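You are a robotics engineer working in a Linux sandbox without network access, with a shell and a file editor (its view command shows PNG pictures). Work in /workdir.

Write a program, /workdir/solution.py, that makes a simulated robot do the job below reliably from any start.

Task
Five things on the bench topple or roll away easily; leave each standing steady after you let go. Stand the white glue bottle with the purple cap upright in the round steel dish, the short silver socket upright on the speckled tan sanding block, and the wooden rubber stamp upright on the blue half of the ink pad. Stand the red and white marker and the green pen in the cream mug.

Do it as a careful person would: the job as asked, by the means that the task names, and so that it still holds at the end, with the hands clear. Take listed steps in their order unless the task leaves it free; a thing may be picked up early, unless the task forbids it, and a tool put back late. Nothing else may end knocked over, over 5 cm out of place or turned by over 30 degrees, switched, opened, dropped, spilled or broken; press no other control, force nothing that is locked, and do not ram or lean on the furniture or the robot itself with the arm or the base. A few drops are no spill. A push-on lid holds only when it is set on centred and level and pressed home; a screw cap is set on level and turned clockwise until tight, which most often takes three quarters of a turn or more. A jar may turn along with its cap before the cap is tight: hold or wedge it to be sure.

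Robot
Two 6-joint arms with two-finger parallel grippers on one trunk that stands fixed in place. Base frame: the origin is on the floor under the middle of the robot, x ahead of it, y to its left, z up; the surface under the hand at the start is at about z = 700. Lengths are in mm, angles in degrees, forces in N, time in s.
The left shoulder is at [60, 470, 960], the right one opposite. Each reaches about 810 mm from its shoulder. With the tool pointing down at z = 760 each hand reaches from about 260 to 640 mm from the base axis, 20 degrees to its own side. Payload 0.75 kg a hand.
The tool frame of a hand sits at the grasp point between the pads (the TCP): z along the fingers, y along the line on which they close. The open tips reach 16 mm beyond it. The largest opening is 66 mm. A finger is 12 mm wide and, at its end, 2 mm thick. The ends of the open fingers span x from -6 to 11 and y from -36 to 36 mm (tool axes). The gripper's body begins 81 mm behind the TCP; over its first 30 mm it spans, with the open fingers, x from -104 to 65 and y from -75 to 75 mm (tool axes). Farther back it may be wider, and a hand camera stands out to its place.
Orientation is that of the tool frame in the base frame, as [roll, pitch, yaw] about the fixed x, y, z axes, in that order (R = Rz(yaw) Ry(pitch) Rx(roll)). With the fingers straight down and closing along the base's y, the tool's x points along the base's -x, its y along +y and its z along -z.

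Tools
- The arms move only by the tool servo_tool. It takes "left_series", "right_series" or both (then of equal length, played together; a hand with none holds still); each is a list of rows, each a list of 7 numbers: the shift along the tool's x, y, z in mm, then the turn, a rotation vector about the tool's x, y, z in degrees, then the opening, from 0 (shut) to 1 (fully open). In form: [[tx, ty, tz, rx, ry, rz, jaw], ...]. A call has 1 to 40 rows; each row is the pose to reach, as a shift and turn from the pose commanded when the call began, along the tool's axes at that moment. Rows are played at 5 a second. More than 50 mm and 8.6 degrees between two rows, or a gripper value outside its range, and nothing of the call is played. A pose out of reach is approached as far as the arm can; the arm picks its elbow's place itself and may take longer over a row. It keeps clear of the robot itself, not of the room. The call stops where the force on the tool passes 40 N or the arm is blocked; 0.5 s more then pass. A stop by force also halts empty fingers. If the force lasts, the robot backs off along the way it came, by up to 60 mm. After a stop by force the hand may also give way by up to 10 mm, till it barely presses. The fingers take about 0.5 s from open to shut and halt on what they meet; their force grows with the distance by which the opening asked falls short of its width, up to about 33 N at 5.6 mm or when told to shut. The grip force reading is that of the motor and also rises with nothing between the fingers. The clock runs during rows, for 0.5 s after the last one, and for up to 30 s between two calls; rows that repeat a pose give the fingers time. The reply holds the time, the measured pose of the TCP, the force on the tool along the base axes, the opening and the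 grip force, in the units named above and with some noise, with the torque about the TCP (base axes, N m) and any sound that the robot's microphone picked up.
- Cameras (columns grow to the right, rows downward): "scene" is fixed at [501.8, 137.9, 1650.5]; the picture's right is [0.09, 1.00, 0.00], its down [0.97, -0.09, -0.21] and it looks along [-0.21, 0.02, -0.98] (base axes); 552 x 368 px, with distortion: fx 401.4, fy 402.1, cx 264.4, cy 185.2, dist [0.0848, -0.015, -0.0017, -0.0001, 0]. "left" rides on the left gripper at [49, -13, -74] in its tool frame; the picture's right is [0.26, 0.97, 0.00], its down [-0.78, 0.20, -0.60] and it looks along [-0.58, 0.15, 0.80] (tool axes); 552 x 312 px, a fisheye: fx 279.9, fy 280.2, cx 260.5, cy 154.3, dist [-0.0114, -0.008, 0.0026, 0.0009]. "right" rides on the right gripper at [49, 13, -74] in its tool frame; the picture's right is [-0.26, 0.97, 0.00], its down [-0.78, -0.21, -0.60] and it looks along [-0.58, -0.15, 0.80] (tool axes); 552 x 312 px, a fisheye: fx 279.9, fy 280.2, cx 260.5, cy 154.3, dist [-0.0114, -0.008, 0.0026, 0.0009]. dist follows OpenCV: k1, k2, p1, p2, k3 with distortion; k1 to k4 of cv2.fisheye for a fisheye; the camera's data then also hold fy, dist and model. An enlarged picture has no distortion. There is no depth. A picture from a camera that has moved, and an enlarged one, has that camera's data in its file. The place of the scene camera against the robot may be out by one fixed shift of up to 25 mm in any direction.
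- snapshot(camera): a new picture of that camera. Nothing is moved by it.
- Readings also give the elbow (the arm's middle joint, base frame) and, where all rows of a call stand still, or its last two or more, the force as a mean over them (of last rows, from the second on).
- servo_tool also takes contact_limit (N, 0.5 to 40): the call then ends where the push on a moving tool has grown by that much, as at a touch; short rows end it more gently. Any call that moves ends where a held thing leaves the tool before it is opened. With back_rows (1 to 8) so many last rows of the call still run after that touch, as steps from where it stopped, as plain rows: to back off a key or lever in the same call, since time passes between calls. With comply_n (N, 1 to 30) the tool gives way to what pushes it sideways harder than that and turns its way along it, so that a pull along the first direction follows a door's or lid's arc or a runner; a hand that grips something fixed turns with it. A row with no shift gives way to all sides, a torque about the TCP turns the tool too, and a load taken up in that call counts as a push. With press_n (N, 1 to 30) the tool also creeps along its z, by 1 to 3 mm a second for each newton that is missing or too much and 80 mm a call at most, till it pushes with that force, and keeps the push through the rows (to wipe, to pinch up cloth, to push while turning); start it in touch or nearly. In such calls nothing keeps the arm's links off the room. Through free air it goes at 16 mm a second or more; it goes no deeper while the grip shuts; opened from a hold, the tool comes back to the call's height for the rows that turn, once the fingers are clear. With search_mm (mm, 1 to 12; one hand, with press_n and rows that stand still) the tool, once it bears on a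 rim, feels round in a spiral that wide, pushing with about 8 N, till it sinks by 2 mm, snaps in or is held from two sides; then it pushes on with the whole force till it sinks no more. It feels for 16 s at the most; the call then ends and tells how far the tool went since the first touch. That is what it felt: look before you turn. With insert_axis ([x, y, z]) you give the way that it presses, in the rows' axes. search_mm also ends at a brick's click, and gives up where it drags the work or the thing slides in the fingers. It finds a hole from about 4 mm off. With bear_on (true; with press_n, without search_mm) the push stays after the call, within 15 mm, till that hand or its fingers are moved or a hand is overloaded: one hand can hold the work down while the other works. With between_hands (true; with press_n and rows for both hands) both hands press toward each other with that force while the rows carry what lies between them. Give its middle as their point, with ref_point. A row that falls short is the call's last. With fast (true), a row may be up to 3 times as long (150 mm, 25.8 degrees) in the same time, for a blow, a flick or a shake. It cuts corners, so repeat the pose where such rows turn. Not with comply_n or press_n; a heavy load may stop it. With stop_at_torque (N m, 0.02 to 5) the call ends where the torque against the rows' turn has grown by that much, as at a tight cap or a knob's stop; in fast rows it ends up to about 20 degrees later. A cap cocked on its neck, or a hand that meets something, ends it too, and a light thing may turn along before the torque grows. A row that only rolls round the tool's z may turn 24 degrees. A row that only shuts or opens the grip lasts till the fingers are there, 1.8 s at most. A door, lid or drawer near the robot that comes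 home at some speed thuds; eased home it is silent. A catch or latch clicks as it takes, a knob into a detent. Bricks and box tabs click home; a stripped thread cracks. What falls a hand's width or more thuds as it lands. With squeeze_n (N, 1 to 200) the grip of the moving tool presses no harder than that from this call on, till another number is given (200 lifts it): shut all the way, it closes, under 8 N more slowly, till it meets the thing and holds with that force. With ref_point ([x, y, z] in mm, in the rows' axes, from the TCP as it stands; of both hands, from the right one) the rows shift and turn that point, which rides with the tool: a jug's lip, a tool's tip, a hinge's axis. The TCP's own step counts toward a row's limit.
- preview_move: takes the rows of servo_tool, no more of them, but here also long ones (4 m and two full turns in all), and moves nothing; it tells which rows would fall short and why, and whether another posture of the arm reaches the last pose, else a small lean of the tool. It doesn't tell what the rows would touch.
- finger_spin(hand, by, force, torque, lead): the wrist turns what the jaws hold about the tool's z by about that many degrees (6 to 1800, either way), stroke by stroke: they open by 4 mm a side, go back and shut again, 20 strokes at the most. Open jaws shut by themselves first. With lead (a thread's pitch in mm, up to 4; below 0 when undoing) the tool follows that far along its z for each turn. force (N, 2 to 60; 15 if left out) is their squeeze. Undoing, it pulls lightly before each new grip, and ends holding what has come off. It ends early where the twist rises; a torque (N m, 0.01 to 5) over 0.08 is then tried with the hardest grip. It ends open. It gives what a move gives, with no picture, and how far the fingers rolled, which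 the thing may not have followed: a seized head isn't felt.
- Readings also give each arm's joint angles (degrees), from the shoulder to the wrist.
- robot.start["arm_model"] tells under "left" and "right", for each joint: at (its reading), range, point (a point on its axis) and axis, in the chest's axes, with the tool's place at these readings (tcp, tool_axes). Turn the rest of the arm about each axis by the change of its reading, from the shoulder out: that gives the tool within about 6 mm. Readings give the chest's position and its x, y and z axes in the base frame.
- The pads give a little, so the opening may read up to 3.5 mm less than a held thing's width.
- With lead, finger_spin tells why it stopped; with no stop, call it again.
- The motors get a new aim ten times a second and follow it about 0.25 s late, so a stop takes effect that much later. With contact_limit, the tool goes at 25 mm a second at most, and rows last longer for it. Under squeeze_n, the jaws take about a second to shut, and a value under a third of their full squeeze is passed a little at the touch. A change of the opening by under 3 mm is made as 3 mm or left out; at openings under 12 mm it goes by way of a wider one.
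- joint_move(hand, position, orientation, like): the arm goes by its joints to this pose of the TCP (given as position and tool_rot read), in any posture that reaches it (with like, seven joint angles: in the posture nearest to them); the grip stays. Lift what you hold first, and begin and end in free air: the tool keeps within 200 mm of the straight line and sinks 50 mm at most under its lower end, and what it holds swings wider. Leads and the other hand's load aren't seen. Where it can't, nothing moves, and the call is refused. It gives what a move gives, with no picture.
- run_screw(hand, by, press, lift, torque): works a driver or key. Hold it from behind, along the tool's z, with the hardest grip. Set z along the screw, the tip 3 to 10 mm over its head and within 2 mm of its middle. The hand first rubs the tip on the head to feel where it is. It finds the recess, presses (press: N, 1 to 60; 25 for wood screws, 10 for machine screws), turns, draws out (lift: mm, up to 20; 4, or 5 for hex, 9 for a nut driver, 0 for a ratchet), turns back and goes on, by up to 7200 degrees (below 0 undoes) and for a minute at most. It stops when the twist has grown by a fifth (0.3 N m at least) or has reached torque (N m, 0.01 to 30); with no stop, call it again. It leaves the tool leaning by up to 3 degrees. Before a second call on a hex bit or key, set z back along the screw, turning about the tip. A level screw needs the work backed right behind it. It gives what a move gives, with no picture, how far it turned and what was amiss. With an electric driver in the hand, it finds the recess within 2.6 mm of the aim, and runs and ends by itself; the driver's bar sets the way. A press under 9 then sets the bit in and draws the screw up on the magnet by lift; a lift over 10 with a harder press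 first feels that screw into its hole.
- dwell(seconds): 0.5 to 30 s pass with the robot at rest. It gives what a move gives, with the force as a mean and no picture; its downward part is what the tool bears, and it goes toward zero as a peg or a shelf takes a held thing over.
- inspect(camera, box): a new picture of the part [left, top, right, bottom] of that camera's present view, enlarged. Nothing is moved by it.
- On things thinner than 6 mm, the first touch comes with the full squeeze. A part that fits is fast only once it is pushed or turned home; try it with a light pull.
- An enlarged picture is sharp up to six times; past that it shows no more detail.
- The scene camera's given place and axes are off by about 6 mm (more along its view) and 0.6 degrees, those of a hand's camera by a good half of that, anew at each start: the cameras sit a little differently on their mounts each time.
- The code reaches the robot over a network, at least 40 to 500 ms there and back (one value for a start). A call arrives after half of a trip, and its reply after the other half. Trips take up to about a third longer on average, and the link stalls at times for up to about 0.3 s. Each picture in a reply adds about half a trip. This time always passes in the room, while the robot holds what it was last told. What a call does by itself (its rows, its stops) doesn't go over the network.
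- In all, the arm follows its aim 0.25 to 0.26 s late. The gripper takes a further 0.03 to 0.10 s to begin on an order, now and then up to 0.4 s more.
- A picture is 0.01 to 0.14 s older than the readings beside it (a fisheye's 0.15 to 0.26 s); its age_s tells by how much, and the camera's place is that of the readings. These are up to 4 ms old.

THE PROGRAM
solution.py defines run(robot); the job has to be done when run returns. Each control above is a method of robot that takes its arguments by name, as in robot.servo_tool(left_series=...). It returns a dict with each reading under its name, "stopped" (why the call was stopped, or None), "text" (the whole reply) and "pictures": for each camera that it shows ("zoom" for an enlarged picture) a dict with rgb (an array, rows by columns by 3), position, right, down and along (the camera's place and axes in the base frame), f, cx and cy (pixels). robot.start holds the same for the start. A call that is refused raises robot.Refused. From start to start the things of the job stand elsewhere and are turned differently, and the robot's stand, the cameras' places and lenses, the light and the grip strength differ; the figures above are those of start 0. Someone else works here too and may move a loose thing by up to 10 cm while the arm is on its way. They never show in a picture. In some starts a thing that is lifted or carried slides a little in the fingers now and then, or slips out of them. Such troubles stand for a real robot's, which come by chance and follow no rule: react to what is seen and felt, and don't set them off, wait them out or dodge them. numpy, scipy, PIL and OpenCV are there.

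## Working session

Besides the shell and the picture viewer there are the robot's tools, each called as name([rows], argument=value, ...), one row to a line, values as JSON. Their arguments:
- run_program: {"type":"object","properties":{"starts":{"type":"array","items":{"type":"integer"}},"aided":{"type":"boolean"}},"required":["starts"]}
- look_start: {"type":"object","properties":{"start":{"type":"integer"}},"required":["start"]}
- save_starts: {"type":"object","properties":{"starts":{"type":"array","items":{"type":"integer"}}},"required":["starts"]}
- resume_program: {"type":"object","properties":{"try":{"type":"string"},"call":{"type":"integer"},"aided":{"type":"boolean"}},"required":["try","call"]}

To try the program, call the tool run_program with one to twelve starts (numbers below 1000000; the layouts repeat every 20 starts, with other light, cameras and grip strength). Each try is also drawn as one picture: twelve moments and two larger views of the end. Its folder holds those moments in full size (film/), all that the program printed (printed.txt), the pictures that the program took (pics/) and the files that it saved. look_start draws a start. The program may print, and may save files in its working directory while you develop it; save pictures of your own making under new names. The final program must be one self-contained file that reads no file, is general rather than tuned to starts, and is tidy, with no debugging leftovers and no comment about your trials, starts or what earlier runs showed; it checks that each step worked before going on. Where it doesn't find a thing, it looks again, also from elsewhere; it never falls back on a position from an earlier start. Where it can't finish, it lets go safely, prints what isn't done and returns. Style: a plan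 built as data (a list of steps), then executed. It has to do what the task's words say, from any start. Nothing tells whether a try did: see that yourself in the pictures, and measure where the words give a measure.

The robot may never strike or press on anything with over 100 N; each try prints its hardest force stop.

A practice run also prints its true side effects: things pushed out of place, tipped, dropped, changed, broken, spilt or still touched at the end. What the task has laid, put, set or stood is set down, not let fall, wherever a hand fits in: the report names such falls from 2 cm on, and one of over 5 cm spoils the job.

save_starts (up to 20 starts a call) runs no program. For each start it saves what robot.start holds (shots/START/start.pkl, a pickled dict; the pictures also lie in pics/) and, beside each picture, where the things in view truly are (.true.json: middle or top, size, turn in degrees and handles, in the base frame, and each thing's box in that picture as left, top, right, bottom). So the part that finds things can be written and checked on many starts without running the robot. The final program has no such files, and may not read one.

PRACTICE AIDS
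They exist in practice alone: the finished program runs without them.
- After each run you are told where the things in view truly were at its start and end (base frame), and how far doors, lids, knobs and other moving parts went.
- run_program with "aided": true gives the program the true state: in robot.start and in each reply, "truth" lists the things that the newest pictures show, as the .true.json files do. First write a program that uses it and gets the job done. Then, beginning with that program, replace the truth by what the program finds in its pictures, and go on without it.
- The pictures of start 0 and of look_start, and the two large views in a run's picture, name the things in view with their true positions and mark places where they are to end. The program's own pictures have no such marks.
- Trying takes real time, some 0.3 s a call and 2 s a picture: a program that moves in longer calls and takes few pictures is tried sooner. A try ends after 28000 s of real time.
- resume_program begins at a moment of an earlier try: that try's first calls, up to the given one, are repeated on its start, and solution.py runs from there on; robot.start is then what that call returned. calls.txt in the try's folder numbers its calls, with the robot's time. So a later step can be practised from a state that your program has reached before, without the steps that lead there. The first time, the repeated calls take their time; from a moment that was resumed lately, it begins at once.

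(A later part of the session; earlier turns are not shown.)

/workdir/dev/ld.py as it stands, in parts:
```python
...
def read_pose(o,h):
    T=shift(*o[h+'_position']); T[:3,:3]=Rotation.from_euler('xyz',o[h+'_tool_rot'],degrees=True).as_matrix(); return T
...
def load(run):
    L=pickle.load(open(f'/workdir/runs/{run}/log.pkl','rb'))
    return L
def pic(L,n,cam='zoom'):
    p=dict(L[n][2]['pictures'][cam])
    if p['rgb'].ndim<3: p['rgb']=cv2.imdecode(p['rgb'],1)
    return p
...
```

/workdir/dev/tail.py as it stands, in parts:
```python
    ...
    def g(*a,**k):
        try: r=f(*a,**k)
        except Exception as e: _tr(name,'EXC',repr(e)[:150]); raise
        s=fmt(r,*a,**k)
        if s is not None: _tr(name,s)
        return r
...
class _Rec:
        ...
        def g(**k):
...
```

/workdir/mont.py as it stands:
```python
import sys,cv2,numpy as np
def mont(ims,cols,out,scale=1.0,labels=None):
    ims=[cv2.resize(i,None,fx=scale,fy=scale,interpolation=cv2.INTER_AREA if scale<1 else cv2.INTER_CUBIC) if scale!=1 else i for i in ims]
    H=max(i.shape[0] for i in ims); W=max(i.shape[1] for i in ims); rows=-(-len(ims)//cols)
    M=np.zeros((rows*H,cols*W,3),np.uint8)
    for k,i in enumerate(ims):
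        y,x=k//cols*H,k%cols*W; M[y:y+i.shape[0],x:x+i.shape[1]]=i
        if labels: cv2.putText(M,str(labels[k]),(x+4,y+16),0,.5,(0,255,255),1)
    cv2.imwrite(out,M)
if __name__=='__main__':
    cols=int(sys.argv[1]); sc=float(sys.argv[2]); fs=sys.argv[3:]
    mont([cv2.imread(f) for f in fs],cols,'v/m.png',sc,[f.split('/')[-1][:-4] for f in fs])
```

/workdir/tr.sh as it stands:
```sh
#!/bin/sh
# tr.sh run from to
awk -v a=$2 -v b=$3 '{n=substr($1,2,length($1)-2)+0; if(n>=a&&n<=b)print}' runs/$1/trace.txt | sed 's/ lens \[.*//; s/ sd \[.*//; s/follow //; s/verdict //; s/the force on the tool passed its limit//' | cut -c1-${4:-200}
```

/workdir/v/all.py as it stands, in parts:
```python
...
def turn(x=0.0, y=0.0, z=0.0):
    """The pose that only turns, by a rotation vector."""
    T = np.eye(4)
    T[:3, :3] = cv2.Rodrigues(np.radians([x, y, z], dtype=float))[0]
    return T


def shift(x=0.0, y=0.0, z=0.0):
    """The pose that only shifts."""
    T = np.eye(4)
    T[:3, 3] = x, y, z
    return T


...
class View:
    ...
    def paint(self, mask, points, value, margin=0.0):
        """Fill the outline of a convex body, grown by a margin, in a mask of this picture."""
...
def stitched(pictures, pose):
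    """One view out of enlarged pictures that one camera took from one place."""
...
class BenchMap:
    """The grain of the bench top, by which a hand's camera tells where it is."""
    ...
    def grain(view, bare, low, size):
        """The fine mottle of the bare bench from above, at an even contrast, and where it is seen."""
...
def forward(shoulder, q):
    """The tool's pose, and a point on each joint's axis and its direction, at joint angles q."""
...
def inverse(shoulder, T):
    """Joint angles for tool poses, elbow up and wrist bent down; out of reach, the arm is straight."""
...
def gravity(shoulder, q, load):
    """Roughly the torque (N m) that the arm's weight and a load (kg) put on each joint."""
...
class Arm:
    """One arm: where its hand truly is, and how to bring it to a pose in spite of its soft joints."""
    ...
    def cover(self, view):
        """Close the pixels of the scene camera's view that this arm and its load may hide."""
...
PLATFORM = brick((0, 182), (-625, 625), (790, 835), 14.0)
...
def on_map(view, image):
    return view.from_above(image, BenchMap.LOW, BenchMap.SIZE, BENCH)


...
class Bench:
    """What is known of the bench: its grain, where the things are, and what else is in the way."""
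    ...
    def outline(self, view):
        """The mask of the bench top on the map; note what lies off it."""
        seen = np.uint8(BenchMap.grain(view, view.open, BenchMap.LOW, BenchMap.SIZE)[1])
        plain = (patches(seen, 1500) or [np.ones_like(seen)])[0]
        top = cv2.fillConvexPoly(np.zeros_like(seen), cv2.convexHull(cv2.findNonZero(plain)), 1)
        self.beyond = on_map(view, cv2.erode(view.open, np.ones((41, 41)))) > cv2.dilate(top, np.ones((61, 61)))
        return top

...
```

```bash
cd /workdir && cat dev/tail.py dev/ld.py dev/ed.py t27.py t23.py; ls runs; ls runs/007_start2 | head; cat runs/007_start2/printed.txt
```

```text
# ---- dev only
import pickle as _pk, time as _tm
_T=[]; _run=run; _LOG=[]; _ST={'n':0}
def _f(a,n=1): return np.array2string(np.round(np.asarray(a,float),n),separator=' ',max_line_width=300,suppress_small=True,formatter={'float':lambda v:f'{v:.{n}f}'})
def _tr(*a): _T.append(f"[{_ST['n']}] "+' '.join(str(x) for x in a))
def _wrap(owner,name,fmt):
    f=getattr(owner,name) if not isinstance(owner,dict) else owner[name]
    def g(*a,**k):
        try: r=f(*a,**k)
        except Exception as e: _tr(name,'EXC',repr(e)[:150]); raise
        s=fmt(r,*a,**k)
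        if s is not None: _tr(name,s)
        return r
    if isinstance(owner,dict): owner[name]=g
    else: setattr(owner,name,g)
def _tilt(T): return round(float(np.degrees(np.arccos(np.clip(-T[2,2],-1,1)))*(1 if T[2,0]<=0 else -1)))
_wrap(Arm,'follow',lambda r,a,path,pace,free=True: f"{a.side[0]} p{pace:.0f}{'' if free else ' touch'} at {_f(a.pose[:3,3],0)} miss {_f(twist(a.true_pose(path[-1],a.error),a.pose)[:3])} dq {_f(a.joints-path[-1],2)} h {_f(a.heading,0)} gap {a.gap} F {_f(_ST['last'][a.side+'_ft_force'],0)}")
_wrap(Arm,'believe',lambda r,a,q,g,s,n: f"{r} {_f(twist(g,s))} sd {_f(np.sqrt(np.diag(n))[:3])} lens {_f((a.lens-a.mount)[:3,3])}")
_wrap(Arm,'look',lambda r,a,m: None if r else 'FAILED')
_wrap(Arm,'set_fingers',lambda r,a,o,p: f"{o} -> {a.gap}")
_wrap(Arm,'touch_down',lambda r,a,T: f"{r:.1f} after {_f(twist(T,a.pose)[:3])}")
_rf=refit
def refit(v,u,k,p,*a):
    r=_rf(v,u,k,p,*a); _ST['fit']=(r,p); return r
_wrap(Bench,'verdict',lambda r,b,v,n: f"{n} {'scene' if v.pose[2,3]>1500 else 'hand'} {r} "+(lambda x: f"score {x[0].score:.2f} shown {x[0].shown:.2f} d {_f(middle_of(n,x[0].pose)-middle_of(n,x[1]))}" if x else '')(_ST.pop('fit',None)))
_wrap(Bench,'spot',lambda r,b,v,u,n: f"{n} {r.score:.2f} {r.shown:.2f} {_f(middle_of(n,r.pose),0)} z{r.pose[2,2]:.2f}" if b.first_view else None)
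_wrap(Bench,'survey',lambda r,b: ' '.join(f"{n}{_f(middle_of(n,p),0)}" for n,p in b.poses.items()))
_wrap(globals(),'plan_move',lambda r,b,n,w: f"{n}->{r[1]} {r[0].arm.side} cost {r[0].cost:.1f} tilt {_tilt(b.poses[n]@np.linalg.inv(r[0].hold))}>{_tilt(r[0].goal@np.linalg.inv(r[0].hold))} q {_f(r[0].arm.joints_for(b.poses[n]@np.linalg.inv(r[0].hold)),0)} {_f(r[0].arm.joints_for(r[0].goal@np.linalg.inv(r[0].hold)),0)}")
_ARMS=[]
_wrap(Arm,'__init__',lambda r,a,*x: _ARMS.append(a))
_wrap(Arm,'look',lambda r,a,m: _LOG[-1][2].update(state=dict(held=a.held,hold=a.hold,pose=a.pose,lens=a.lens,gap=a.gap,side=a.side,poses=dict(_ST['bench'].poses))))
_wrap(Bench,'__init__',lambda r,b,*x: _ST.update(bench=b))
_wrap(Bench,'scale',lambda r,b,v: _LOG[0][2].update(eye=b.eye))
class _Rec:
    def __init__(s,r): s.r=r; s.start=r.start; s.Refused=r.Refused; _LOG.append(('start',{},dict(r.start)))
    def __getattr__(s,n):
        f=getattr(s.r,n)
        def g(**k):
            _ST['n']+=1
            try: o=f(**k)
            except s.Refused as e: _LOG.append((n,k,{'refused':str(e)})); raise
            if 'left_position' in o: _ST['last']=o
            if o.get('truth'):
                for t in o['truth']:
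                    c=np.array(t.get('centre',t.get('top',[0,0,0])),float); key=(t['name'],'top' in t); old=_ST.get(key)
                    if old is not None and np.abs(old-c).max()>4 and not any(a.held and a.held[:4] in t['name'] for a in _ARMS): _tr('TRUTH',t['name'],_f(old,0),'->',_f(c,0),'tilt',t.get('tilt'))
                    if old is None or np.abs(old-c).max()>4: _ST[key]=c
            if o.get('stopped'): _tr('STOPPED',o['stopped'])
            _LOG.append((n,k,{**o,'pictures':{c:{**p,'rgb':cv2.imencode('.png',p['rgb'])[1]} for c,p in o.get('pictures',{}).items()}})); return o
        return g
def run(robot):
    t=_tm.time()
    try: _run(_Rec(robot))
    finally:
        print('calls',_ST['n'],'time',_ST['last']['time'],'real',round(_tm.time()-t)); open('trace.txt','w').write('\n'.join(_T)+'\n'); _pk.dump(_LOG,open('log.pkl','wb'))
import pickle,glob,time,sys,os,numpy as np,cv2
sys.path.insert(0,'/workdir')
from mont import mont
np.set_printoptions(suppress=True,linewidth=200,precision=2)
exec(compile(''.join(open(f).read() for f in sorted(glob.glob('/workdir/src/*.py'))),'/workdir/v/all.py','exec'),globals())
open('/workdir/v/all.py','w').write(''.join(open(f).read() for f in sorted(glob.glob('/workdir/src/*.py'))))
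NAMES={'glue bottle':'bottle','19 mm socket':'socket','rubber stamp':'stamp','marker pen':'marker','pen':'pen','mug':'mug','ink pad':'pad','sanding block':'block','screw dish':'dish'}
def truth(ts):
    D={}
    for t in ts:
        n=NAMES.get(t['name'])
        if not n or (n=='pad' and 'top' not in t): continue
        c=np.array(t.get('centre',t.get('top')),float); y=t['yaw']
        if n=='mug': c[:2]-=18.5*np.array([np.cos(np.radians(y)),np.sin(np.radians(y))])
        D[n]=(c,y,t.get('tilt',0))
    return D
def read_pose(o,h):
    T=shift(*o[h+'_position']); T[:3,:3]=Rotation.from_euler('xyz',o[h+'_tool_rot'],degrees=True).as_matrix(); return T
def draw(v,im,kind,pose,col=(0,255,255)):
    for c,pts in kind.parts:
        h=cv2.convexHull((v.project(carried(pose,pts))*16).clip(-1e5,1e5).astype(np.int32)); cv2.polylines(im,[h],True,col,1,cv2.LINE_AA,4)
    for r,z in kind.rings:
        cv2.polylines(im,[(v.project(carried(pose,circle(r,z,40)))*16).clip(-1e5,1e5).astype(np.int32)],True,(0,0,255),1,cv2.LINE_AA,4)
def cropview(v,c,half,n=300):
    u=v.project(c); k=n/(2*half*v.f/v.depth(c))
    return View(cv2.warpAffine(v.rgb,np.c_[k*np.eye(2),n/2-k*u],(n,n),flags=cv2.INTER_CUBIC),v.pose,v.f*k,(v.centre-u)*k+n/2)
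def shot(v,kind,pose,n=300,half=None):
    cl=carried(pose,kind.cloud); c=(cl.min(0)+cl.max(0))/2; u=v.project(cl); half=half or np.ptp(u,axis=0).max()*0.62*v.depth(c)/v.f
    w=cropview(v,v.pose[:3,3]+v.rays((u.min(0)+u.max(0))/2)*v.depth(c),half,n); im=w.rgb[:,:,::-1].copy(); draw(w,im,kind,pose); return im
def yaw_of(T): 
    a=T[:3,0] if T[2,2]>.9 else T[:3,2]
    return np.degrees(np.arctan2(a[1],a[0]))
def load(run):
    L=pickle.load(open(f'/workdir/runs/{run}/log.pkl','rb'))
    return L
def pic(L,n,cam='zoom'):
    p=dict(L[n][2]['pictures'][cam])
    if p['rgb'].ndim<3: p['rgb']=cv2.imdecode(p['rgb'],1)
    return p
def scene_at(L,n,eye=None):
    """stitched view of the run of scene inspects that ends at or before call n"""
    while not (L[n][0]=='inspect' and L[n][1]['camera']=='scene'): n-=1
    ns=[]
    while L[n][0]=='inspect' and L[n][1]['camera']=='scene' and len(ns)<7: ns.append(n); n-=1
    return stitched([pic(L,k) for k in ns],camera_pose(L[0][2]['pictures']['scene']) if eye is None else eye)
def sub(f,a,b,n=1):
    s=open(f).read(); assert s.count(a)>=1,(f,a); open(f,'w').write(s.replace(a,b) if n==0 else s.replace(a,b,n))
def between(f,a,b,new):
    s=open(f).read(); i=s.index(a); j=s.index(b,i) if b else len(s); open(f,'w').write(s[:i]+new+s[j:])
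exec(open('dev/ld.py').read())
for run in sys.argv[1:]:
    L=load(run); n=[i for i,l in enumerate(L) if l[0]=='inspect' and l[1]['camera']=='scene']; k=0
    while k+1<len(n) and n[k+1]==n[k]+1: k+=1
    class R: start=L[0][2]
    arms=[Arm(R,h) for h in ('left','right')]; B=Bench(R,arms)
    for a in arms: a.reading=a.rest
    v=stitched([pic(L,i) for i in n[:k+1]],B.eye); v.paint(v.open,PLATFORM-(20,0,0),0)
    for a in arms: a.cover(v)
    B.scene_view=lambda about=None: v
    t=time.time(); B.survey(); o=[]
    for name in KINDS:
        u=B.usable(v,name); kind=KINDS[name]
        fits=[refit(v,u,kind,B.seated(v,name,f.pose)) for f in search(v,u,kind)]
        sc=[(round(float(f.score*min(1,.55+f.shown/2)),2),np.linalg.norm(middle_of(name,f.pose)-middle_of(name,B.poses.get(name,DOWN)))<30,middle_of(name,f.pose)[:2].round().astype(int).tolist()) for f in fits if not B.is_look_alike(name,f)]
        b=max([s for s in sc if not s[1]],default=(0,0,0))
        o.append(f"{name[:3]} {max([s[0] for s in sc if s[1]],default=0)}/{b[0]}{b[2] if b[0]>.55 else ''}")
    print(run,' '.join(o),round(time.time()-t))
    IM=globals().setdefault('IM',[]); IM+=[shot(v,KINDS[n],B.poses[n],260) for n in('marker','pen','socket')]
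while len(IM)%6: IM.append(IM[0]*0)
cv2.imwrite('v/m.png',np.vstack([np.hstack(IM[i:i+6]) for i in range(0,len(IM),6)]))
exec(open('dev/ld.py').read())
L=load(sys.argv[1]); ims=[]
for n in map(int,sys.argv[3:]):
    p=pic(L,n); im=cv2.resize(p['rgb'][:,:,::-1],(420,280),interpolation=cv2.INTER_AREA); cv2.putText(im,str(n),(3,14),0,.5,(0,255,255),1); ims.append(im)
c=int(sys.argv[2])
while len(ims)%c: ims.append(ims[0]*0)
cv2.imwrite('v/m.png',np.vstack([np.hstack(ims[i:i+c]) for i in range(0,len(ims),c)]))
002_start0
003_start0
003_start5
004_start0
005_start1
005_start10
005_start13
005_start17
005_start4
005_start7
006_start0
007_start1
007_start2
007_start3
007_start4
calls.txt
film
film.png
log.pkl
pics
printed.txt
solution.py
trace.txt
bottle to dish: no clear way for the arm
bottle to dish: no clear way for the arm
bottle to dish: no clear way for the arm
bottle to dish: no clear way for the arm
bottle to dish: no clear way for the arm
bottle to dish: no clear way for the arm
bottle to dish: no clear way for the arm
socket to block: no arm has a clear way to do it
socket to block: no arm has a clear way to do it
socket to block: no arm has a clear way to do it
socket to block: no arm has a clear way to do it
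socket to block: no arm has a clear way to do it
socket to block: no arm has a clear way to do it
socket to block: no arm has a clear way to do it
pen to mug: no surface where one was expected
not done: the bottle isn't standing on or in the dish
not done: the socket isn't standing on or in the block
calls 344 time 579.2 real 882
```

```bash
cd /workdir && ./tr.sh 007_start2 0 30 260 | head -40; cat > t28.py <<'E'
exec(open('dev/ld.py').read())
ims=[]
for run in sys.argv[1:]:
    L=load(run); n=[i for i,l in enumerate(L) if l[0]=='inspect' and l[1]['camera']=='scene']; k=0
    while k+1<len(n) and n[k+1]==n[k]+1: k+=1
    class R: start=L[0][2]
    arms=[Arm(R,h) for h in ('left','right')]; B=Bench(R,arms)
    for a in arms: a.reading=a.rest
    v=stitched([pic(L,i) for i in n[:k+1]],B.eye); v.paint(v.open,PLATFORM-(20,0,0),0)
    for a in arms: a.cover(v)
    top=B.outline(v)
    im=on_map(v,v.rgb)[:,:,::-1].copy()
    seen=np.uint8(BenchMap.grain(v, v.open, BenchMap.LOW, BenchMap.SIZE)[1])
    im2=im.copy(); im2[seen>0,1]=255; im2[B.beyond>0,2]=255; im2[on_map(v,v.open)==0]//=3
    cs,_=cv2.findContours(top,0,1); cv2.drawContours(im2,cs,-1,(255,0,0),2)
    ims.append(np.vstack([im,im2]))
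cv2.imwrite('v/m.png',cv2.resize(np.hstack(ims),None,fx=.7,fy=.7,interpolation=cv2.INTER_AREA))
E
python3 t28.py 007_start2
```

```text
[1] TRUTH spare plate screw [494 -142 704] -> [478 -204 704] tilt 80
[10] survey pad[451 236 707] block[542 110 715] mug[413 130 748] stamp[564 238 738] marker[270 139 709] pen[270 320 705] socket[713 512 714]
[11] l p40 at [330 170 990] miss [0.1 0.0 -0.3] dq [0.13 0.20 -0.19 -0.25 0.25 -0.00] h [1 1 -1 -1 1 -1] gap 66.0 F [-15 14 -6]
[12] believe True [-7.9 10.5 0.5 -0.2 -0.1 -0.5]
[12] spot dish 0.34 0.74 [441 266 721] z1.00
[12] spot bottle 0.00 1.00 [0 0 88] z1.00
[20] spot dish 0.33 0.67 [432 255 721] z1.00
[20] spot bottle 0.00 1.00 [0 0 88] z1.00
[20] spot pen 0.13 1.00 [404 116 771] z-0.83
[20] spot socket 0.61 1.00 [713 511 714] z1.00
[20] survey pad[451 236 707] block[542 111 715] mug[412 132 748] stamp[564 238 738] marker[272 141 709] pen[270 320 705] socket[713 511 714]
[21] TRUTH spare plate screw [478 -204 704] -> [494 -142 704] tilt 80
[21] l p40 at [330 170 989] miss [0.1 0.4 -0.6] dq [0.01 -0.15 0.32 0.08 -0.34 0.26] h [-1 1 -1 1 1 -1] gap 66.0 F [-15 15 -7]
[22] believe True [0.4 -0.2 0.1 0.0 -0.0 0.0]
[22] spot dish 0.35 0.75 [441 264 721] z1.00
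[22] spot bottle 0.00 1.00 [0 0 88] z1.00
[30] spot dish 0.29 0.69 [439 258 721] z1.00
[30] spot bottle 0.00 1.00 [0 0 88] z1.00
[30] spot pen 0.14 0.19 [404 116 771] z-0.83
[30] spot socket 0.61 1.00 [713 512 714] z1.00
[30] survey pad[451 236 707] block[542 110 715] mug[412 132 748] stamp[564 238 738] marker[271 140 709] pen[270 320 705] socket[713 512 714]
```

View /workdir/v/m.png

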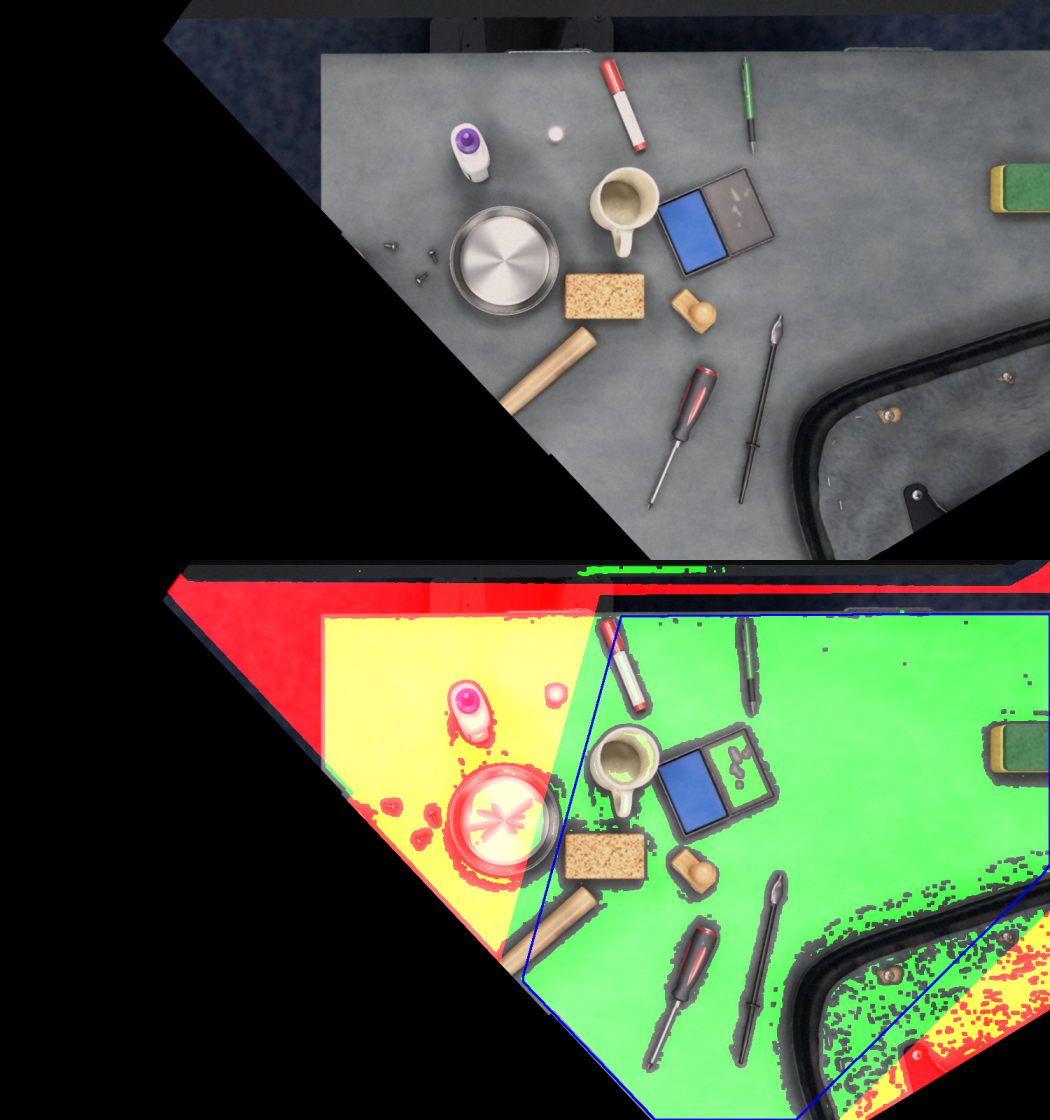

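```bash
cd /workdir && cat tab.py | head -30; python3 tab.py 2>&1 | cut -c1-220 | head -24; ls shots | tr '\n' ' '
```

```text
import json,pickle,numpy as np,collections
T=collections.defaultdict(dict)
for i in range(20):
    for c in ['scene','left','right']:
        for t in json.load(open(f'shots/{i}/pics/000_{c}.true.json'))['things']:
            if 'centre' in t and 'size' in t: T[t['name']][i]=t
            elif 'top' in t: T[t['name']+' top'][i]=t
print(list(T))
for n in ['glue bottle','19 mm socket','rubber stamp','marker pen','pen','mug','ink pad','ink pad top','sanding block','steel parts dish','spray bottle']:
    print(n, T[n][0]['size'], set(tuple(t['size']) for t in T[n].values()))
    print('  '+' | '.join(f"{i}:{','.join(str(int(v)) for v in t.get('centre',t.get('top')))} y{int(t['yaw'])} t{t.get('tilt','')}" for i,t in T[n].items()))
for i in range(20):
    s=pickle.load(open(f'shots/{i}/start.pkl','rb'))
    p=s['pictures']['scene']
    print(i,s['left_position'],s['right_position'],p['position'],p['along'].round(2),p['f'],s['chest position'])
['glue bottle', 'screw dish top', '19 mm socket', 'sanding block', 'rubber stamp', 'ink pad top', 'marker pen', 'mug', 'pen', 'ink pad', 'steel parts dish', 'spare plate screw', 'spray bottle', 'height lever rod', 'cross
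glue bottle [66.0, 42.0, 175.0] {(66.0, 42.0, 175.0)}
  0:369,-38,787 y-178 t0 | 1:311,-70,787 y-16 t0 | 2:355,-84,787 y-157 t0 | 3:362,-281,787 y-5 t0 | 4:253,-164,787 y-32 t0 | 5:570,-139,787 y-161 t0 | 6:308,-159,787 y-89 t0 | 7:414,-279,787 y20 t0 | 8:349,-73,787 y-34 t
19 mm socket [26.0, 23.0, 28.0] {(26.0, 23.0, 28.0)}
  0:386,184,714 y153 t0 | 1:425,84,714 y132 t0 | 2:321,33,714 y127 t0 | 3:390,-154,714 y-157 t0 | 4:324,150,714 y97 t0 | 5:403,103,714 y160 t0 | 6:342,59,714 y178 t0 | 7:423,-181,714 y-107 t0 | 8:388,130,714 y137 t0 | 9:
rubber stamp [62.0, 32.0, 78.0] {(62.0, 32.0, 78.0)}
  0:604,279,739 y-121 t0 | 1:574,282,739 y23 t0 | 2:572,227,739 y44 t0 | 3:484,79,739 y-127 t0 | 4:583,231,739 y-139 t0 | 5:436,322,739 y-30 t0 | 6:538,210,739 y150 t0 | 7:575,55,739 y122 t0 | 8:526,344,739 y-61 t0 | 9:5
marker pen [135.0, 20.0, 18.0] {(135.0, 20.0, 18.0)}
  0:309,90,709 y-107 t0 | 1:309,42,709 y81 t0 | 2:279,131,709 y-158 t0 | 3:265,-130,709 y2 t0 | 4:278,-34,709 y98 t0 | 5:431,-6,709 y27 t0 | 6:237,-31,709 y-85 t0 | 7:298,-234,709 y94 t0 | 8:377,79,709 y-4 t0 | 9:305,-12
pen [142.0, 12.0, 10.0] {(142.0, 12.0, 10.0)}
  0:288,251,705 y99 t0 | 1:294,270,705 y-72 t0 | 2:279,308,705 y5 t0 | 3:328,55,705 y10 t0 | 4:362,224,705 y-16 t0 | 5:294,103,705 y-24 t0 | 6:272,179,705 y-161 t0 | 7:399,-2,705 y4 t0 | 8:283,200,705 y-110 t0 | 9:270,54
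mug [116.0, 78.0, 95.0] {(116.0, 78.0, 95.0)}
  0:488,170,747 y0 t0 | 1:470,190,747 y168 t0 | 2:438,120,747 y0 t0 | 3:437,-67,747 y-162 t0 | 4:438,120,747 y0 t0 | 5:484,192,747 y-67 t0 | 6:428,143,747 y174 t0 | 7:417,-75,747 y-177 t0 | 8:486,184,747 y176 t0 | 9:495,
ink pad [110.0, 144.0, 16.0] {(110.0, 144.0, 16.0)}
  0:423,365,708 y-120 t0 | 2:445,259,708 y23 t0 | 3:365,168,708 y-89 t0 | 4:352,352,708 y-88 t0 | 5:327,256,708 y127 t0 | 6:342,426,708 y-103 t0 | 7:435,131,708 y92 t0 | 8:357,379,708 y56 t0 | 9:411,176,708 y-157 t0 | 10
ink pad top [96.0, 58.0] {(96.0, 58.0)}
  0:392,383,714 y-120 t | 1:467,418,714 y-86 t | 2:459,226,714 y23 t | 3:329,167,714 y-89 t | 4:316,350,714 y-88 t | 5:356,278,714 y127 t | 6:307,434,714 y-103 t | 7:471,133,714 y92 t | 8:387,359,714 y56 t | 9:397,209,71
sanding block [110.0, 62.0, 30.0] {(110.0, 62.0, 30.0)}
  0:600,150,715 y-90 t0 | 1:600,150,715 y-90 t0 | 2:550,100,715 y-90 t0 | 3:550,-100,715 y-90 t0 | 4:550,100,715 y-90 t0 | 5:601,247,715 y-45 t0 | 6:550,100,715 y-90 t0 | 7:600,-100,715 y-90 t0 | 8:600,150,715 y-90 t0 | 
steel parts dish [150.0, 146.0, 42.0] {(150.0, 146.0, 42.0)}
  0:550,10,721 y-90 t0 | 1:550,10,721 y-90 t0 | 2:500,-40,721 y-90 t0 | 3:500,-240,721 y-90 t0 | 4:500,-40,721 y-90 t0 | 6:500,-40,721 y-90 t0 | 7:550,-240,721 y-90 t0 | 8:550,10,721 y-90 t0 | 9:550,-240,721 y-90 t0 | 10
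spray bottle [111.0, 58.0, 270.0] {(111.0, 58.0, 270.0)}
  0:580,-210,835 y10 t0 | 1:580,-210,835 y10 t0 | 2:530,-260,835 y10 t0 | 4:530,-260,835 y10 t0 | 6:530,-260,835 y10 t0 | 7:580,-460,835 y10 t0 | 8:580,-210,835 y10 t0 | 9:580,-460,835 y10 t0 | 11:530,-510,835 y10 t0 | 1
0 [400.2, 323.3, 1026.8] [290.1, -4.6, 1053.0] [ 501.8  137.9 1650.5] [-0.21  0.02 -0.98] 401.4 [-0.1, 0.2, 960.0]
0 1 10 11 12 13 14 15 16 17 18 19 2 3 4 5 6 7 8 9 
```

```bash
cd /workdir && grep -n "touch_down" runs/007_start*/trace.txt | cut -c1-120; ./tr.sh 007_start4 0 400 | grep -v "spare plate" | awk '/socket->block/{c++} c==1' | head -90
```

```text
runs/007_start1/trace.txt:116:[39] touch_down 8.0 after [0.3 -0.1 8.1]
runs/007_start1/trace.txt:305:[109] touch_down -0.9 after [-0.3 -0.1 -0.7]
runs/007_start1/trace.txt:385:[154] touch_down -0.3 after [3.7 -0.4 -0.3]
runs/007_start1/trace.txt:447:[181] touch_down -0.2 after [0.2 -1.2 -0.1]
runs/007_start1/trace.txt:514:[202] touch_down -6.1 after [1.4 1.5 -6.0]
runs/007_start1/trace.txt:547:[231] touch_down -0.8 after [-0.9 0.3 -0.5]
runs/007_start1/trace.txt:617:[253] touch_down -5.0 after [-0.2 0.5 -4.9]
runs/007_start2/trace.txt:164:[160] touch_down -0.6 after [1.0 0.3 -0.6]
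runs/007_start2/trace.txt:238:[189] touch_down 0.5 after [0.9 -1.0 0.5]
runs/007_start2/trace.txt:327:[211] touch_down -5.8 after [0.3 -1.0 -5.7]
runs/007_start2/trace.txt:368:[239] touch_down 0.8 after [0.2 -0.4 1.1]
runs/007_start2/trace.txt:436:[260] touch_down EXC Setback('no surface where one was expected')
runs/007_start2/trace.txt:454:[277] touch_down -0.2 after [0.3 -0.3 -0.1]
runs/007_start2/trace.txt:479:[305] touch_down 0.5 after [-0.0 0.2 0.6]
runs/007_start2/trace.txt:547:[328] touch_down -4.2 after [-0.2 -0.0 -4.1]
runs/007_start3/trace.txt:120:[37] touch_down 0.3 after [0.5 0.2 0.3]
runs/007_start3/trace.txt:236:[77] touch_down 4.4 after [-0.3 -0.9 4.1]
runs/007_start3/trace.txt:297:[128] touch_down -0.4 after [1.7 0.0 -0.4]
runs/007_start3/trace.txt:362:[155] touch_down 0.7 after [-0.2 1.3 0.7]
runs/007_start3/trace.txt:405:[176] touch_down -5.5 after [0.5 0.5 -5.5]
runs/007_start3/trace.txt:435:[203] touch_down 0.5 after [0.6 1.7 0.5]
runs/007_start3/trace.txt:457:[224] touch_down -3.5 after [0.5 1.1 -3.6]
runs/007_start4/trace.txt:144:[43] touch_down 0.4 after [0.9 1.5 0.4]
runs/007_start4/trace.txt:263:[85] touch_down 16.8 after [-1.3 1.1 14.5]
runs/007_start4/trace.txt:373:[183] touch_down -0.9 after [2.1 -1.3 -0.6]
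runs/007_start4/trace.txt:435:[209] touch_down 0.1 after [0.3 -0.8 0.2]
runs/007_start4/trace.txt:523:[232] touch_down -6.9 after [1.1 -1.9 -5.9]
runs/007_start4/trace.txt:558:[258] touch_down 0.0 after [0.5 -0.6 0.3]
runs/007_start4/trace.txt:627:[280] touch_down -5.5 after [1.0 -1.9 -4.6]
[56] plan_move socket->block left cost 1.5 tilt 14>14 q [-55 35 112 26 27 -77] [-37 60 52 2 54 -7]
[57] l p40 at [330 170 991] miss [-0.1 0.4 1.4] dq [0.00 -0.10 -0.11 0.05 0.23 -0.19] h [1 1 -1 -1 1 -1] gap 65.9 F [-12 12 -4]
[58] believe True [3.5 2.8 -4.1 2.6 -2.2 -0.1]
[59] set_fingers 48 -> 47.9
[60] l p40 at [307 157 809] miss [-1.4 1.1 -3.2] dq [-0.12 0.39 0.15 0.14 -0.05 -0.30] h [-1 1 1 1 -1 -1] gap 47.9 F [3 -3 4]
[61] believe True [2.2 3.2 0.5 -0.2 0.1 0.2]
[61] socket hand True score 0.93 shown 1.00 d [0.0 -0.0 0.0]
[62] l p12 at [320 154 776] miss [1.9 -1.8 2.4] dq [0.28 -0.29 -0.13 -0.55 -0.33 0.97] h [1 1 -1 1 -1 -1] gap 47.9 F [-4 4 6]
[63] believe True [-0.2 0.0 0.2 -0.1 -0.0 -0.0]
[63] socket hand True score 0.92 shown 1.00 d [0.2 0.2 0.0]
[64] l p12 at [324 156 746] miss [-1.4 -0.3 0.4] dq [-0.18 -0.09 0.05 -0.13 0.16 0.29] h [1 1 -1 1 -1 -1] gap 47.9 F [-7 10 4]
[65] believe True [0.1 -0.0 -0.0 0.0 0.0 -0.0]
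[65] socket hand True score 0.94 shown 1.00 d [-0.2 0.2 0.0]
[66] l p12 at [330 159 723] miss [-0.7 2.1 -1.3] dq [-0.08 0.10 0.25 0.74 0.07 -0.87] h [1 1 -1 1 -1 -1] gap 47.9 F [-5 7 8]
[67] l p12 at [330 156 724] miss [-0.2 -0.9 -0.5] dq [-0.02 0.10 -0.08 -0.22 -0.16 0.01] h [1 -1 -1 -1 -1 1] gap 47.9 F [-1 2 -9]
[68] believe True [-0.0 -0.2 0.1 0.1 0.0 0.0]
[68] socket hand True score 0.94 shown 1.00 d [-0.1 0.1 0.0]
[69] set_fingers 15 -> 25.2
[70] set_fingers 0.0 -> 25.2
[71] l p12 touch at [332 155 739] miss [0.4 1.1 -0.4] dq [0.08 0.07 -0.03 0.09 0.21 -0.04] h [1 -1 1 -1 1 1] gap 25.2 F [3 -7 -11]
[72] l p28 at [334 156 892] miss [2.4 0.2 2.6] dq [0.25 -0.26 -0.12 0.14 -0.10 -0.19] h [1 -1 -1 -1 1 1] gap 25.2 F [3 -3 -9]
[75] l p28 at [555 105 824] miss [-2.3 0.1 -2.1] dq [-0.04 -0.15 0.68 -0.29 -0.27 0.37] h [1 1 -1 -1 1 1] gap 25.2 F [-14 10 2]
[76] l p28 at [557 106 795] miss [-1.0 1.1 -1.2] dq [-0.06 -0.14 0.48 0.32 -0.16 -0.19] h [1 1 1 1 -1 -1] gap 25.2 F [-1 0 4]
[77] believe True [0.1 -1.8 0.4 -0.1 0.2 0.0]
[77] block hand True score 0.83 shown 0.83 d [1.6 -1.5 0.0]
[78] l p12 at [559 103 782] miss [0.1 -0.3 -3.5] dq [0.05 0.41 -0.12 -0.25 -0.25 0.32] h [1 1 -1 -1 -1 -1] gap 25.2 F [5 -5 4]
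[79] l p12 at [559 104 784] miss [-0.2 1.0 -1.4] dq [0.07 0.40 -0.61 -0.04 0.76 0.09] h [-1 -1 1 1 1 -1] gap 25.2 F [-2 1 -2]
[80] believe True [-0.3 0.2 -0.1 0.0 -0.0 0.0]
[80] block hand True score 0.84 shown 0.82 d [-0.3 0.0 0.0]
[81] l p12 at [559 104 777] miss [0.2 0.2 1.7] dq [-0.01 0.08 -0.53 0.15 0.72 -0.15] h [-1 1 1 1 -1 -1] gap 25.2 F [-2 3 5]
[82] believe True [-0.1 0.1 -0.1 0.1 -0.0 0.0]
[82] block hand True score 0.84 shown 0.82 d [0.0 0.6 0.0]
[83] l p7 touch at [556 106 768] miss [-2.6 2.1 -5.5] dq [-0.02 -0.18 1.45 0.12 -1.08 0.01] h [1 -1 1 -1 -1 -1] gap 25.2 F [16 -12 -4]
[84] l p7 touch at [559 104 773] miss [0.0 0.1 2.3] dq [-0.00 -0.52 0.65 0.07 -0.47 -0.32] h [1 1 -1 -1 1 -1] gap 25.2 F [4 -2 2]
[85] touch_down 16.8 after [-1.3 1.1 14.5]
[86] TRUTH 19 mm socket [552 99 762] -> [551 102 744] tilt 0
[86] set_fingers 46 -> 46.1
[88] l p12 touch at [537 117 855] miss [-2.4 0.3 -3.4] dq [-0.13 0.04 0.54 0.05 -0.18 -0.09] h [-1 -1 1 0 1 0] gap 46.1 F [10 -7 0]
[89] set_fingers 66.0 -> 65.9
[91] l p40 at [59 284 1076] miss [1.1 0.2 -1.4] dq [0.43 -0.06 0.31 -0.10 -0.24 0.42] h [-1 -1 1 1 1 1] gap 65.9 F [2 -10 5]
[99] spot socket 0.93 1.00 [554 108 744] z1.00
[99] survey pad[320 356 707] block[554 106 715] mug[425 126 748] dish[504 -33 721] stamp[589 237 738] marker[282 -27 709] pen[366 231 705] bottle[500 -35 802] socket[547 110 758]
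```

```bash
cd /workdir && cat > t29.py <<'E'
exec(open('dev/ld.py').read())
import re
for run in ['006_start0','007_start1','007_start2','007_start3','007_start4']:
    L=load(run); rows=[]
    tr=open(f'runs/{run}/trace.txt').read().split('\n')
    for l in tr:
        m=re.match(r'\[(\d+)\] follow ([lr]) p(\d+)( touch)?.* h \[(.*?)\]',l)
        if not m: continue
        n=int(m[1]); side={'l':'left','r':'right'}[m[2]]; o=L[n][2]; sh=np.array([60,470*(1 if side=='left' else -1),960.])
        q=inverse(sh,read_pose(o,side)); _,P,A=forward(sh,q); F=o.get(side+'_mean force',o[side+'_ft_force'])
        felt=np.cross(A[:3],P[3]-P[:3])@F/1000; g=gravity(sh,q,0.); h=np.array(m[5].split(),float)
        rows.append([n,h[1],felt[1],g[1],int(m[3])==7,o[side+'_finger_gap'],q[2]])
    R=np.array(rows)
    for s in (1,-1):
        k=(R[:,1]==s)&(R[:,4]==0); fr=(0.486+0.087*R[k,3])/0.36
        print(run,s,k.sum(),'felt pct',np.percentile(R[k,2],[2,10,50,90,98]),'ratio',np.percentile(R[k,2]/fr,[2,10,50,90,98]))
    if run[-1] in '13':
        print(R[R[:,4]==1][:,[0,1,2,3,5,6]].round(1)[:26].tolist())
E
python3 t29.py
```

```text
006_start0 1 117 felt pct [-11.75  -4.36  -2.38  -1.65  -0.87] ratio [-3.29 -1.35 -0.75 -0.47 -0.23]
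006_start0 -1 119 felt pct [-0.98 -0.4   2.6   5.23  6.09] ratio [-0.28 -0.11  1.23  1.51  1.8 ]
007_start1 1 43 felt pct [-2.5  -2.4  -2.09 -1.38 -0.87] ratio [-0.72 -0.7  -0.61 -0.44 -0.23]
007_start1 -1 25 felt pct [1.62 1.9  3.8  4.44 5.7 ] ratio [0.9  1.01 1.14 1.25 1.61]
[[35.0, 1.0, -1.2, 10.3, 28.8, 53.0], [36.0, 1.0, -0.9, 10.3, 28.8, 54.4], [37.0, 1.0, -0.6, 10.3, 28.8, 54.5], [38.0, 1.0, -1.3, 10.3, 28.8, 54.4], [103.0, 1.0, -2.2, 10.4, 25.3, 57.0], [104.0, 1.0, -1.7, 10.4, 25.3, 56.9], [105.0, 1.0, -2.3, 10.4, 25.3, 56.8], [106.0, 1.0, -1.5, 10.4, 25.3, 56.6], [107.0, 1.0, -2.3, 10.4, 25.3, 56.5], [108.0, 1.0, -3.3, 10.4, 25.3, 56.6], [147.0, 1.0, -1.8, 6.7, 29.9, 115.3], [148.0, 1.0, -1.8, 6.8, 29.9, 115.2], [149.0, 1.0, -1.8, 6.7, 29.9, 115.7], [150.0, 1.0, -1.3, 6.8, 29.9, 115.3], [151.0, 1.0, -1.6, 6.8, 29.9, 115.5], [152.0, 1.0, -2.1, 6.8, 29.9, 115.4], [153.0, 1.0, -3.3, 6.8, 29.8, 115.3], [178.0, 1.0, -1.7, 7.7, 37.8, 108.7], [179.0, 1.0, -1.9, 7.7, 37.8, 108.4], [180.0, 1.0, -3.2, 7.7, 37.8, 108.6], [194.0, 1.0, -2.0, 9.1, 18.9, 78.5], [195.0, 1.0, -2.1, 9.1, 18.9, 78.8], [196.0, 1.0, -1.9, 9.1, 18.9, 79.0], [197.0, 1.0, -2.1, 9.1, 18.9, 78.9], [198.0, 1.0, -2.0, 9.1, 18.9, 78.8], [199.0, 1.0, -1.9, 9.1, 18.9, 79.5]]
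007_start2 1 39 felt pct [-2.66 -2.51 -2.1  -1.68 -1.5 ] ratio [-0.77 -0.76 -0.69 -0.52 -0.48]
007_start2 -1 20 felt pct [2.05 2.54 3.76 4.82 4.99] ratio [1.1  1.18 1.27 1.37 1.47]
007_start3 1 37 felt pct [-2.82 -2.49 -2.22 -1.75 -1.  ] ratio [-0.75 -0.7  -0.64 -0.51 -0.29]
007_start3 -1 26 felt pct [1.31 2.2  3.84 4.45 4.87] ratio [0.53 1.05 1.2  1.38 1.59]
[[31.0, 1.0, -1.0, 8.6, 29.0, 78.8], [32.0, 1.0, -1.0, 8.6, 29.0, 79.0], [33.0, 1.0, -1.4, 8.6, 29.0, 79.2], [34.0, 1.0, -1.3, 8.6, 29.0, 79.4], [35.0, 1.0, -1.4, 8.6, 29.0, 79.7], [36.0, 1.0, -3.2, 8.7, 29.0, 79.7], [72.0, 1.0, -2.1, 10.4, 21.9, 51.1], [73.0, 1.0, -2.3, 10.4, 21.9, 51.2], [74.0, 1.0, -1.9, 10.5, 21.9, 51.3], [75.0, 1.0, -2.2, 10.4, 21.9, 51.5], [76.0, 1.0, -2.2, 10.5, 21.9, 51.7], [121.0, 1.0, -2.2, 6.7, 27.4, 116.4], [122.0, 1.0, -2.1, 6.7, 27.4, 116.4], [123.0, 1.0, -2.0, 6.7, 27.4, 116.4], [124.0, 1.0, -1.5, 6.7, 27.4, 116.6], [125.0, 1.0, -2.2, 6.7, 27.4, 116.6], [126.0, 1.0, -2.3, 6.8, 27.4, 116.6], [127.0, 1.0, -4.3, 6.8, 27.4, 116.7], [152.0, 1.0, -2.4, 8.9, 37.8, 81.4], [153.0, 1.0, -2.8, 9.0, 38.0, 81.1], [154.0, 1.0, -5.1, 9.0, 38.2, 80.8], [168.0, 1.0, -2.3, 9.6, 18.9, 72.4], [169.0, 1.0, -2.4, 9.6, 18.9, 72.7], [170.0, 1.0, -2.6, 9.6, 18.9, 72.7], [171.0, 1.0, -2.3, 9.6, 18.9, 72.7], [172.0, 1.0, -2.4, 9.7, 18.9, 72.6]]
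007_start4 1 47 felt pct [-2.81 -2.72 -2.25 -1.25 -0.66] ratio [-0.82 -0.79 -0.7  -0.33 -0.18]
007_start4 -1 27 felt pct [1.04 2.02 3.72 4.85 5.07] ratio [0.28 0.81 1.34 1.5  1.64]
```

```bash
cd /workdir && cat > t30.py <<'E'
exec(open('dev/ld.py').read())
L=load(sys.argv[1]); side=sys.argv[2]; a,b=int(sys.argv[3]),int(sys.argv[4]); sh=np.array([60,470*(1 if side=='left' else -1),960.])
C=read_pose(L[0][2],side)
for n,(c,k,o) in enumerate(L[:b+1]):
    if c=='joint_move' and k['hand']==side:
        C=shift(*k['position']); C[:3,:3]=Rotation.from_euler('xyz',k['orientation'],degrees=True).as_matrix()
    if c=='servo_tool' and side+'_series' in k:
        Ts=[C@shift(*r[:3])@turn(*r[3:6]) for r in k[side+'_series']]; C=Ts[-1]
        if n>=a:
            q=inverse(sh,read_pose(o,side)); _,P,A=forward(sh,q); F=o.get(side+'_mean force',o[side+'_ft_force'])
            felt=np.cross(A[:3],P[3]-P[:3])@F/1000
            qs=inverse(sh,np.array(Ts))
            print(n,len(Ts),'cmd',qs[-1][1:3],'q',q[1:3],'read',np.array(o[side+'_joint angles'])[[1,3]],'e',(q-qs[-1])[1:3],'felt',felt[1:],'cmd3 range',qs[:,2].min().round(2),qs[:,2].max().round(2),'cmd2',qs[:,1].min().round(2),qs[:,1].max().round(2))
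E
python3 t30.py 007_start4 left 72 86;  python3 t30.py 007_start1 right 28 40
```

```text
72 17 cmd [ 11.1  106.24] q [ 13.16 107.02] read [ 13.2 107. ] e [2.05 0.77] felt [4.   1.96] cmd3 range 106.24 112.01 cmd2 11.1 29.89
73 40 cmd [42.44 64.97] q [43.11 65.32] read [43.1 65.2] e [0.67 0.35] felt [-2.15  1.29] cmd3 range 64.53 106.08 cmd2 13.57 42.44
74 40 cmd [50.6  53.27] q [50.81 53.79] read [50.8 53.8] e [0.21 0.52] felt [-2.32  1.39] cmd3 range 52.82 64.97 cmd2 41.08 50.6
75 23 cmd [52.82 50.1 ] q [52.96 51.28] read [53.  51.3] e [0.14 1.18] felt [-2.23  1.1 ] cmd3 range 49.65 53.27 cmd2 49.19 52.82
76 9 cmd [55.33 51.6 ] q [55.37 52.35] read [55.4 52.3] e [0.04 0.74] felt [-2.75 -1.69] cmd3 range 49.25 51.6 cmd2 51.29 55.33
78 14 cmd [56.6  50.74] q [57.09 51.48] read [57.1 51.4] e [0.49 0.74] felt [-1.7  -1.42] cmd3 range 50.04 51.21 cmd2 53.82 56.6
79 10 cmd [54.89 51.  ] q [57.07 51.  ] read [57.1 51. ] e [ 2.18 -0.01] felt [1.8  0.91] cmd3 range 50.66 51.0 cmd2 53.53 55.1
81 5 cmd [57.06 51.64] q [57.68 51.22] read [57.7 51.2] e [ 0.62 -0.41] felt [-2.68 -1.12] cmd3 range 50.92 51.64 cmd2 56.72 57.06
83 15 cmd [55.76 52.24] q [57.53 53.38] read [57.6 53.3] e [1.77 1.14] felt [ 1.51 -1.32] cmd3 range 50.7 52.24 cmd2 54.22 57.19
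84 18 cmd [57.45 51.54] q [57.53 52.6 ] read [57.6 52.5] e [0.08 1.06] felt [-1.4  -1.31] cmd3 range 50.89 52.75 cmd2 55.59 57.45
85 2 cmd [55.58 52.19] q [57.5 53.1] read [57.6 53. ] e [1.91 0.91] felt [2.49 0.1 ] cmd3 range 52.19 52.19 cmd2 55.58 55.58
86 9 cmd [55.58 52.19] q [57.45 53.08] read [57.5 53. ] e [1.87 0.9 ] felt [2.61 0.33] cmd3 range 52.19 52.19 cmd2 55.58 55.58
```

```bash
cd /workdir && cat > t31.py <<'E'
import re,sys,glob,collections,numpy as np
D=collections.defaultdict(list)
for f in sorted(sum((glob.glob(f'runs/{p}/trace.txt') for p in sys.argv[1:]),[])):
    for l in open(f):
        m=re.match(r'\[(\d+)\] verdict (\w+) (hand|scene) (\w+) score (\S+) shown (\S+) d \[(.*)\]',l)
        if m:
            d=np.linalg.norm(np.array(m[7].split(),float)); D[m[2],m[3]].append((m[4],float(m[5]),float(m[6]),d,f.split('/')[1][-7:]+':'+m[1]))
for k,v in sorted(D.items()):
    t=[x for x in v if x[0]=='True']
    print(k,len(v),'True',len(t),'minscore',min([x[1] for x in t if x[2]>.7],default=0),'None',sum(x[0]=='None' for x in v),'False:',[(x[1],x[2],round(x[3]),x[4]) for x in v if x[0]=='False'][:12])
E
python3 t31.py '007*'; grep -c "look FAILED" runs/007*/trace.txt; grep -h "socket hand" runs/007*/trace.txt | cut -c1-80
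```

```text
('block', 'hand') 9 True 9 minscore 0.83 None 0 False: []
('bottle', 'hand') 16 True 15 minscore 0.56 None 1 False: []
('bottle', 'scene') 1 True 0 minscore 0 None 1 False: []
('dish', 'hand') 9 True 9 minscore 0 None 0 False: []
('marker', 'hand') 15 True 15 minscore 0.68 None 0 False: []
('marker', 'scene') 1 True 0 minscore 0 None 1 False: []
('mug', 'hand') 25 True 19 minscore 0 None 4 False: [(0.43, 0.39, 17, '_start2:315'), (0.49, 0.34, 14, '_start3:166')]
('mug', 'scene') 8 True 8 minscore 0.72 None 0 False: []
('pad', 'hand') 12 True 12 minscore 0 None 0 False: []
('pen', 'hand') 19 True 19 minscore 0.64 None 0 False: []
('pen', 'scene') 1 True 1 minscore 0 None 0 False: []
('socket', 'hand') 15 True 14 minscore 0.55 None 0 False: [(0.06, 1.0, 0, '_start4:108')]
('socket', 'scene') 2 True 0 minscore 0 None 2 False: []
('stamp', 'hand') 16 True 16 minscore 0.91 None 0 False: []
runs/007_start1/trace.txt:2
runs/007_start2/trace.txt:0
runs/007_start3/trace.txt:3
runs/007_start4/trace.txt:0
[82] verdict socket hand True score 0.95 shown 1.00 d [-0.3 -0.0 0.0]
[84] verdict socket hand True score 0.95 shown 1.00 d [-0.1 -0.1 0.0]
[86] verdict socket hand True score 0.91 shown 1.00 d [0.2 0.0 0.0]
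[53] verdict socket hand True score 0.80 shown 1.00 d [-0.0 -0.8 0.0]
[55] verdict socket hand True score 0.69 shown 1.00 d [-0.3 -0.1 0.0]
[57] verdict socket hand True score 0.55 shown 1.00 d [0.2 0.5 0.0]
[59] verdict socket hand True score 0.55 shown 1.00 d [0.2 0.6 0.0]
[61] verdict socket hand True score 0.93 shown 1.00 d [0.0 -0.0 0.0]
[63] verdict socket hand True score 0.92 shown 1.00 d [0.2 0.2 0.0]
[65] verdict socket hand True score 0.94 shown 1.00 d [-0.2 0.2 0.0]
[68] verdict socket hand True score 0.94 shown 1.00 d [-0.1 0.1 0.0]
[102] verdict socket hand True score 0.88 shown 1.00 d [-2.9 2.0 0.0]
[104] verdict socket hand True score 0.69 shown 1.00 d [-2.2 0.5 0.0]
[106] verdict socket hand True score 0.56 shown 1.00 d [-1.3 0.4 0.0]
[108] verdict socket hand False score 0.06 shown 1.00 d [0.0 0.0 0.0]
```

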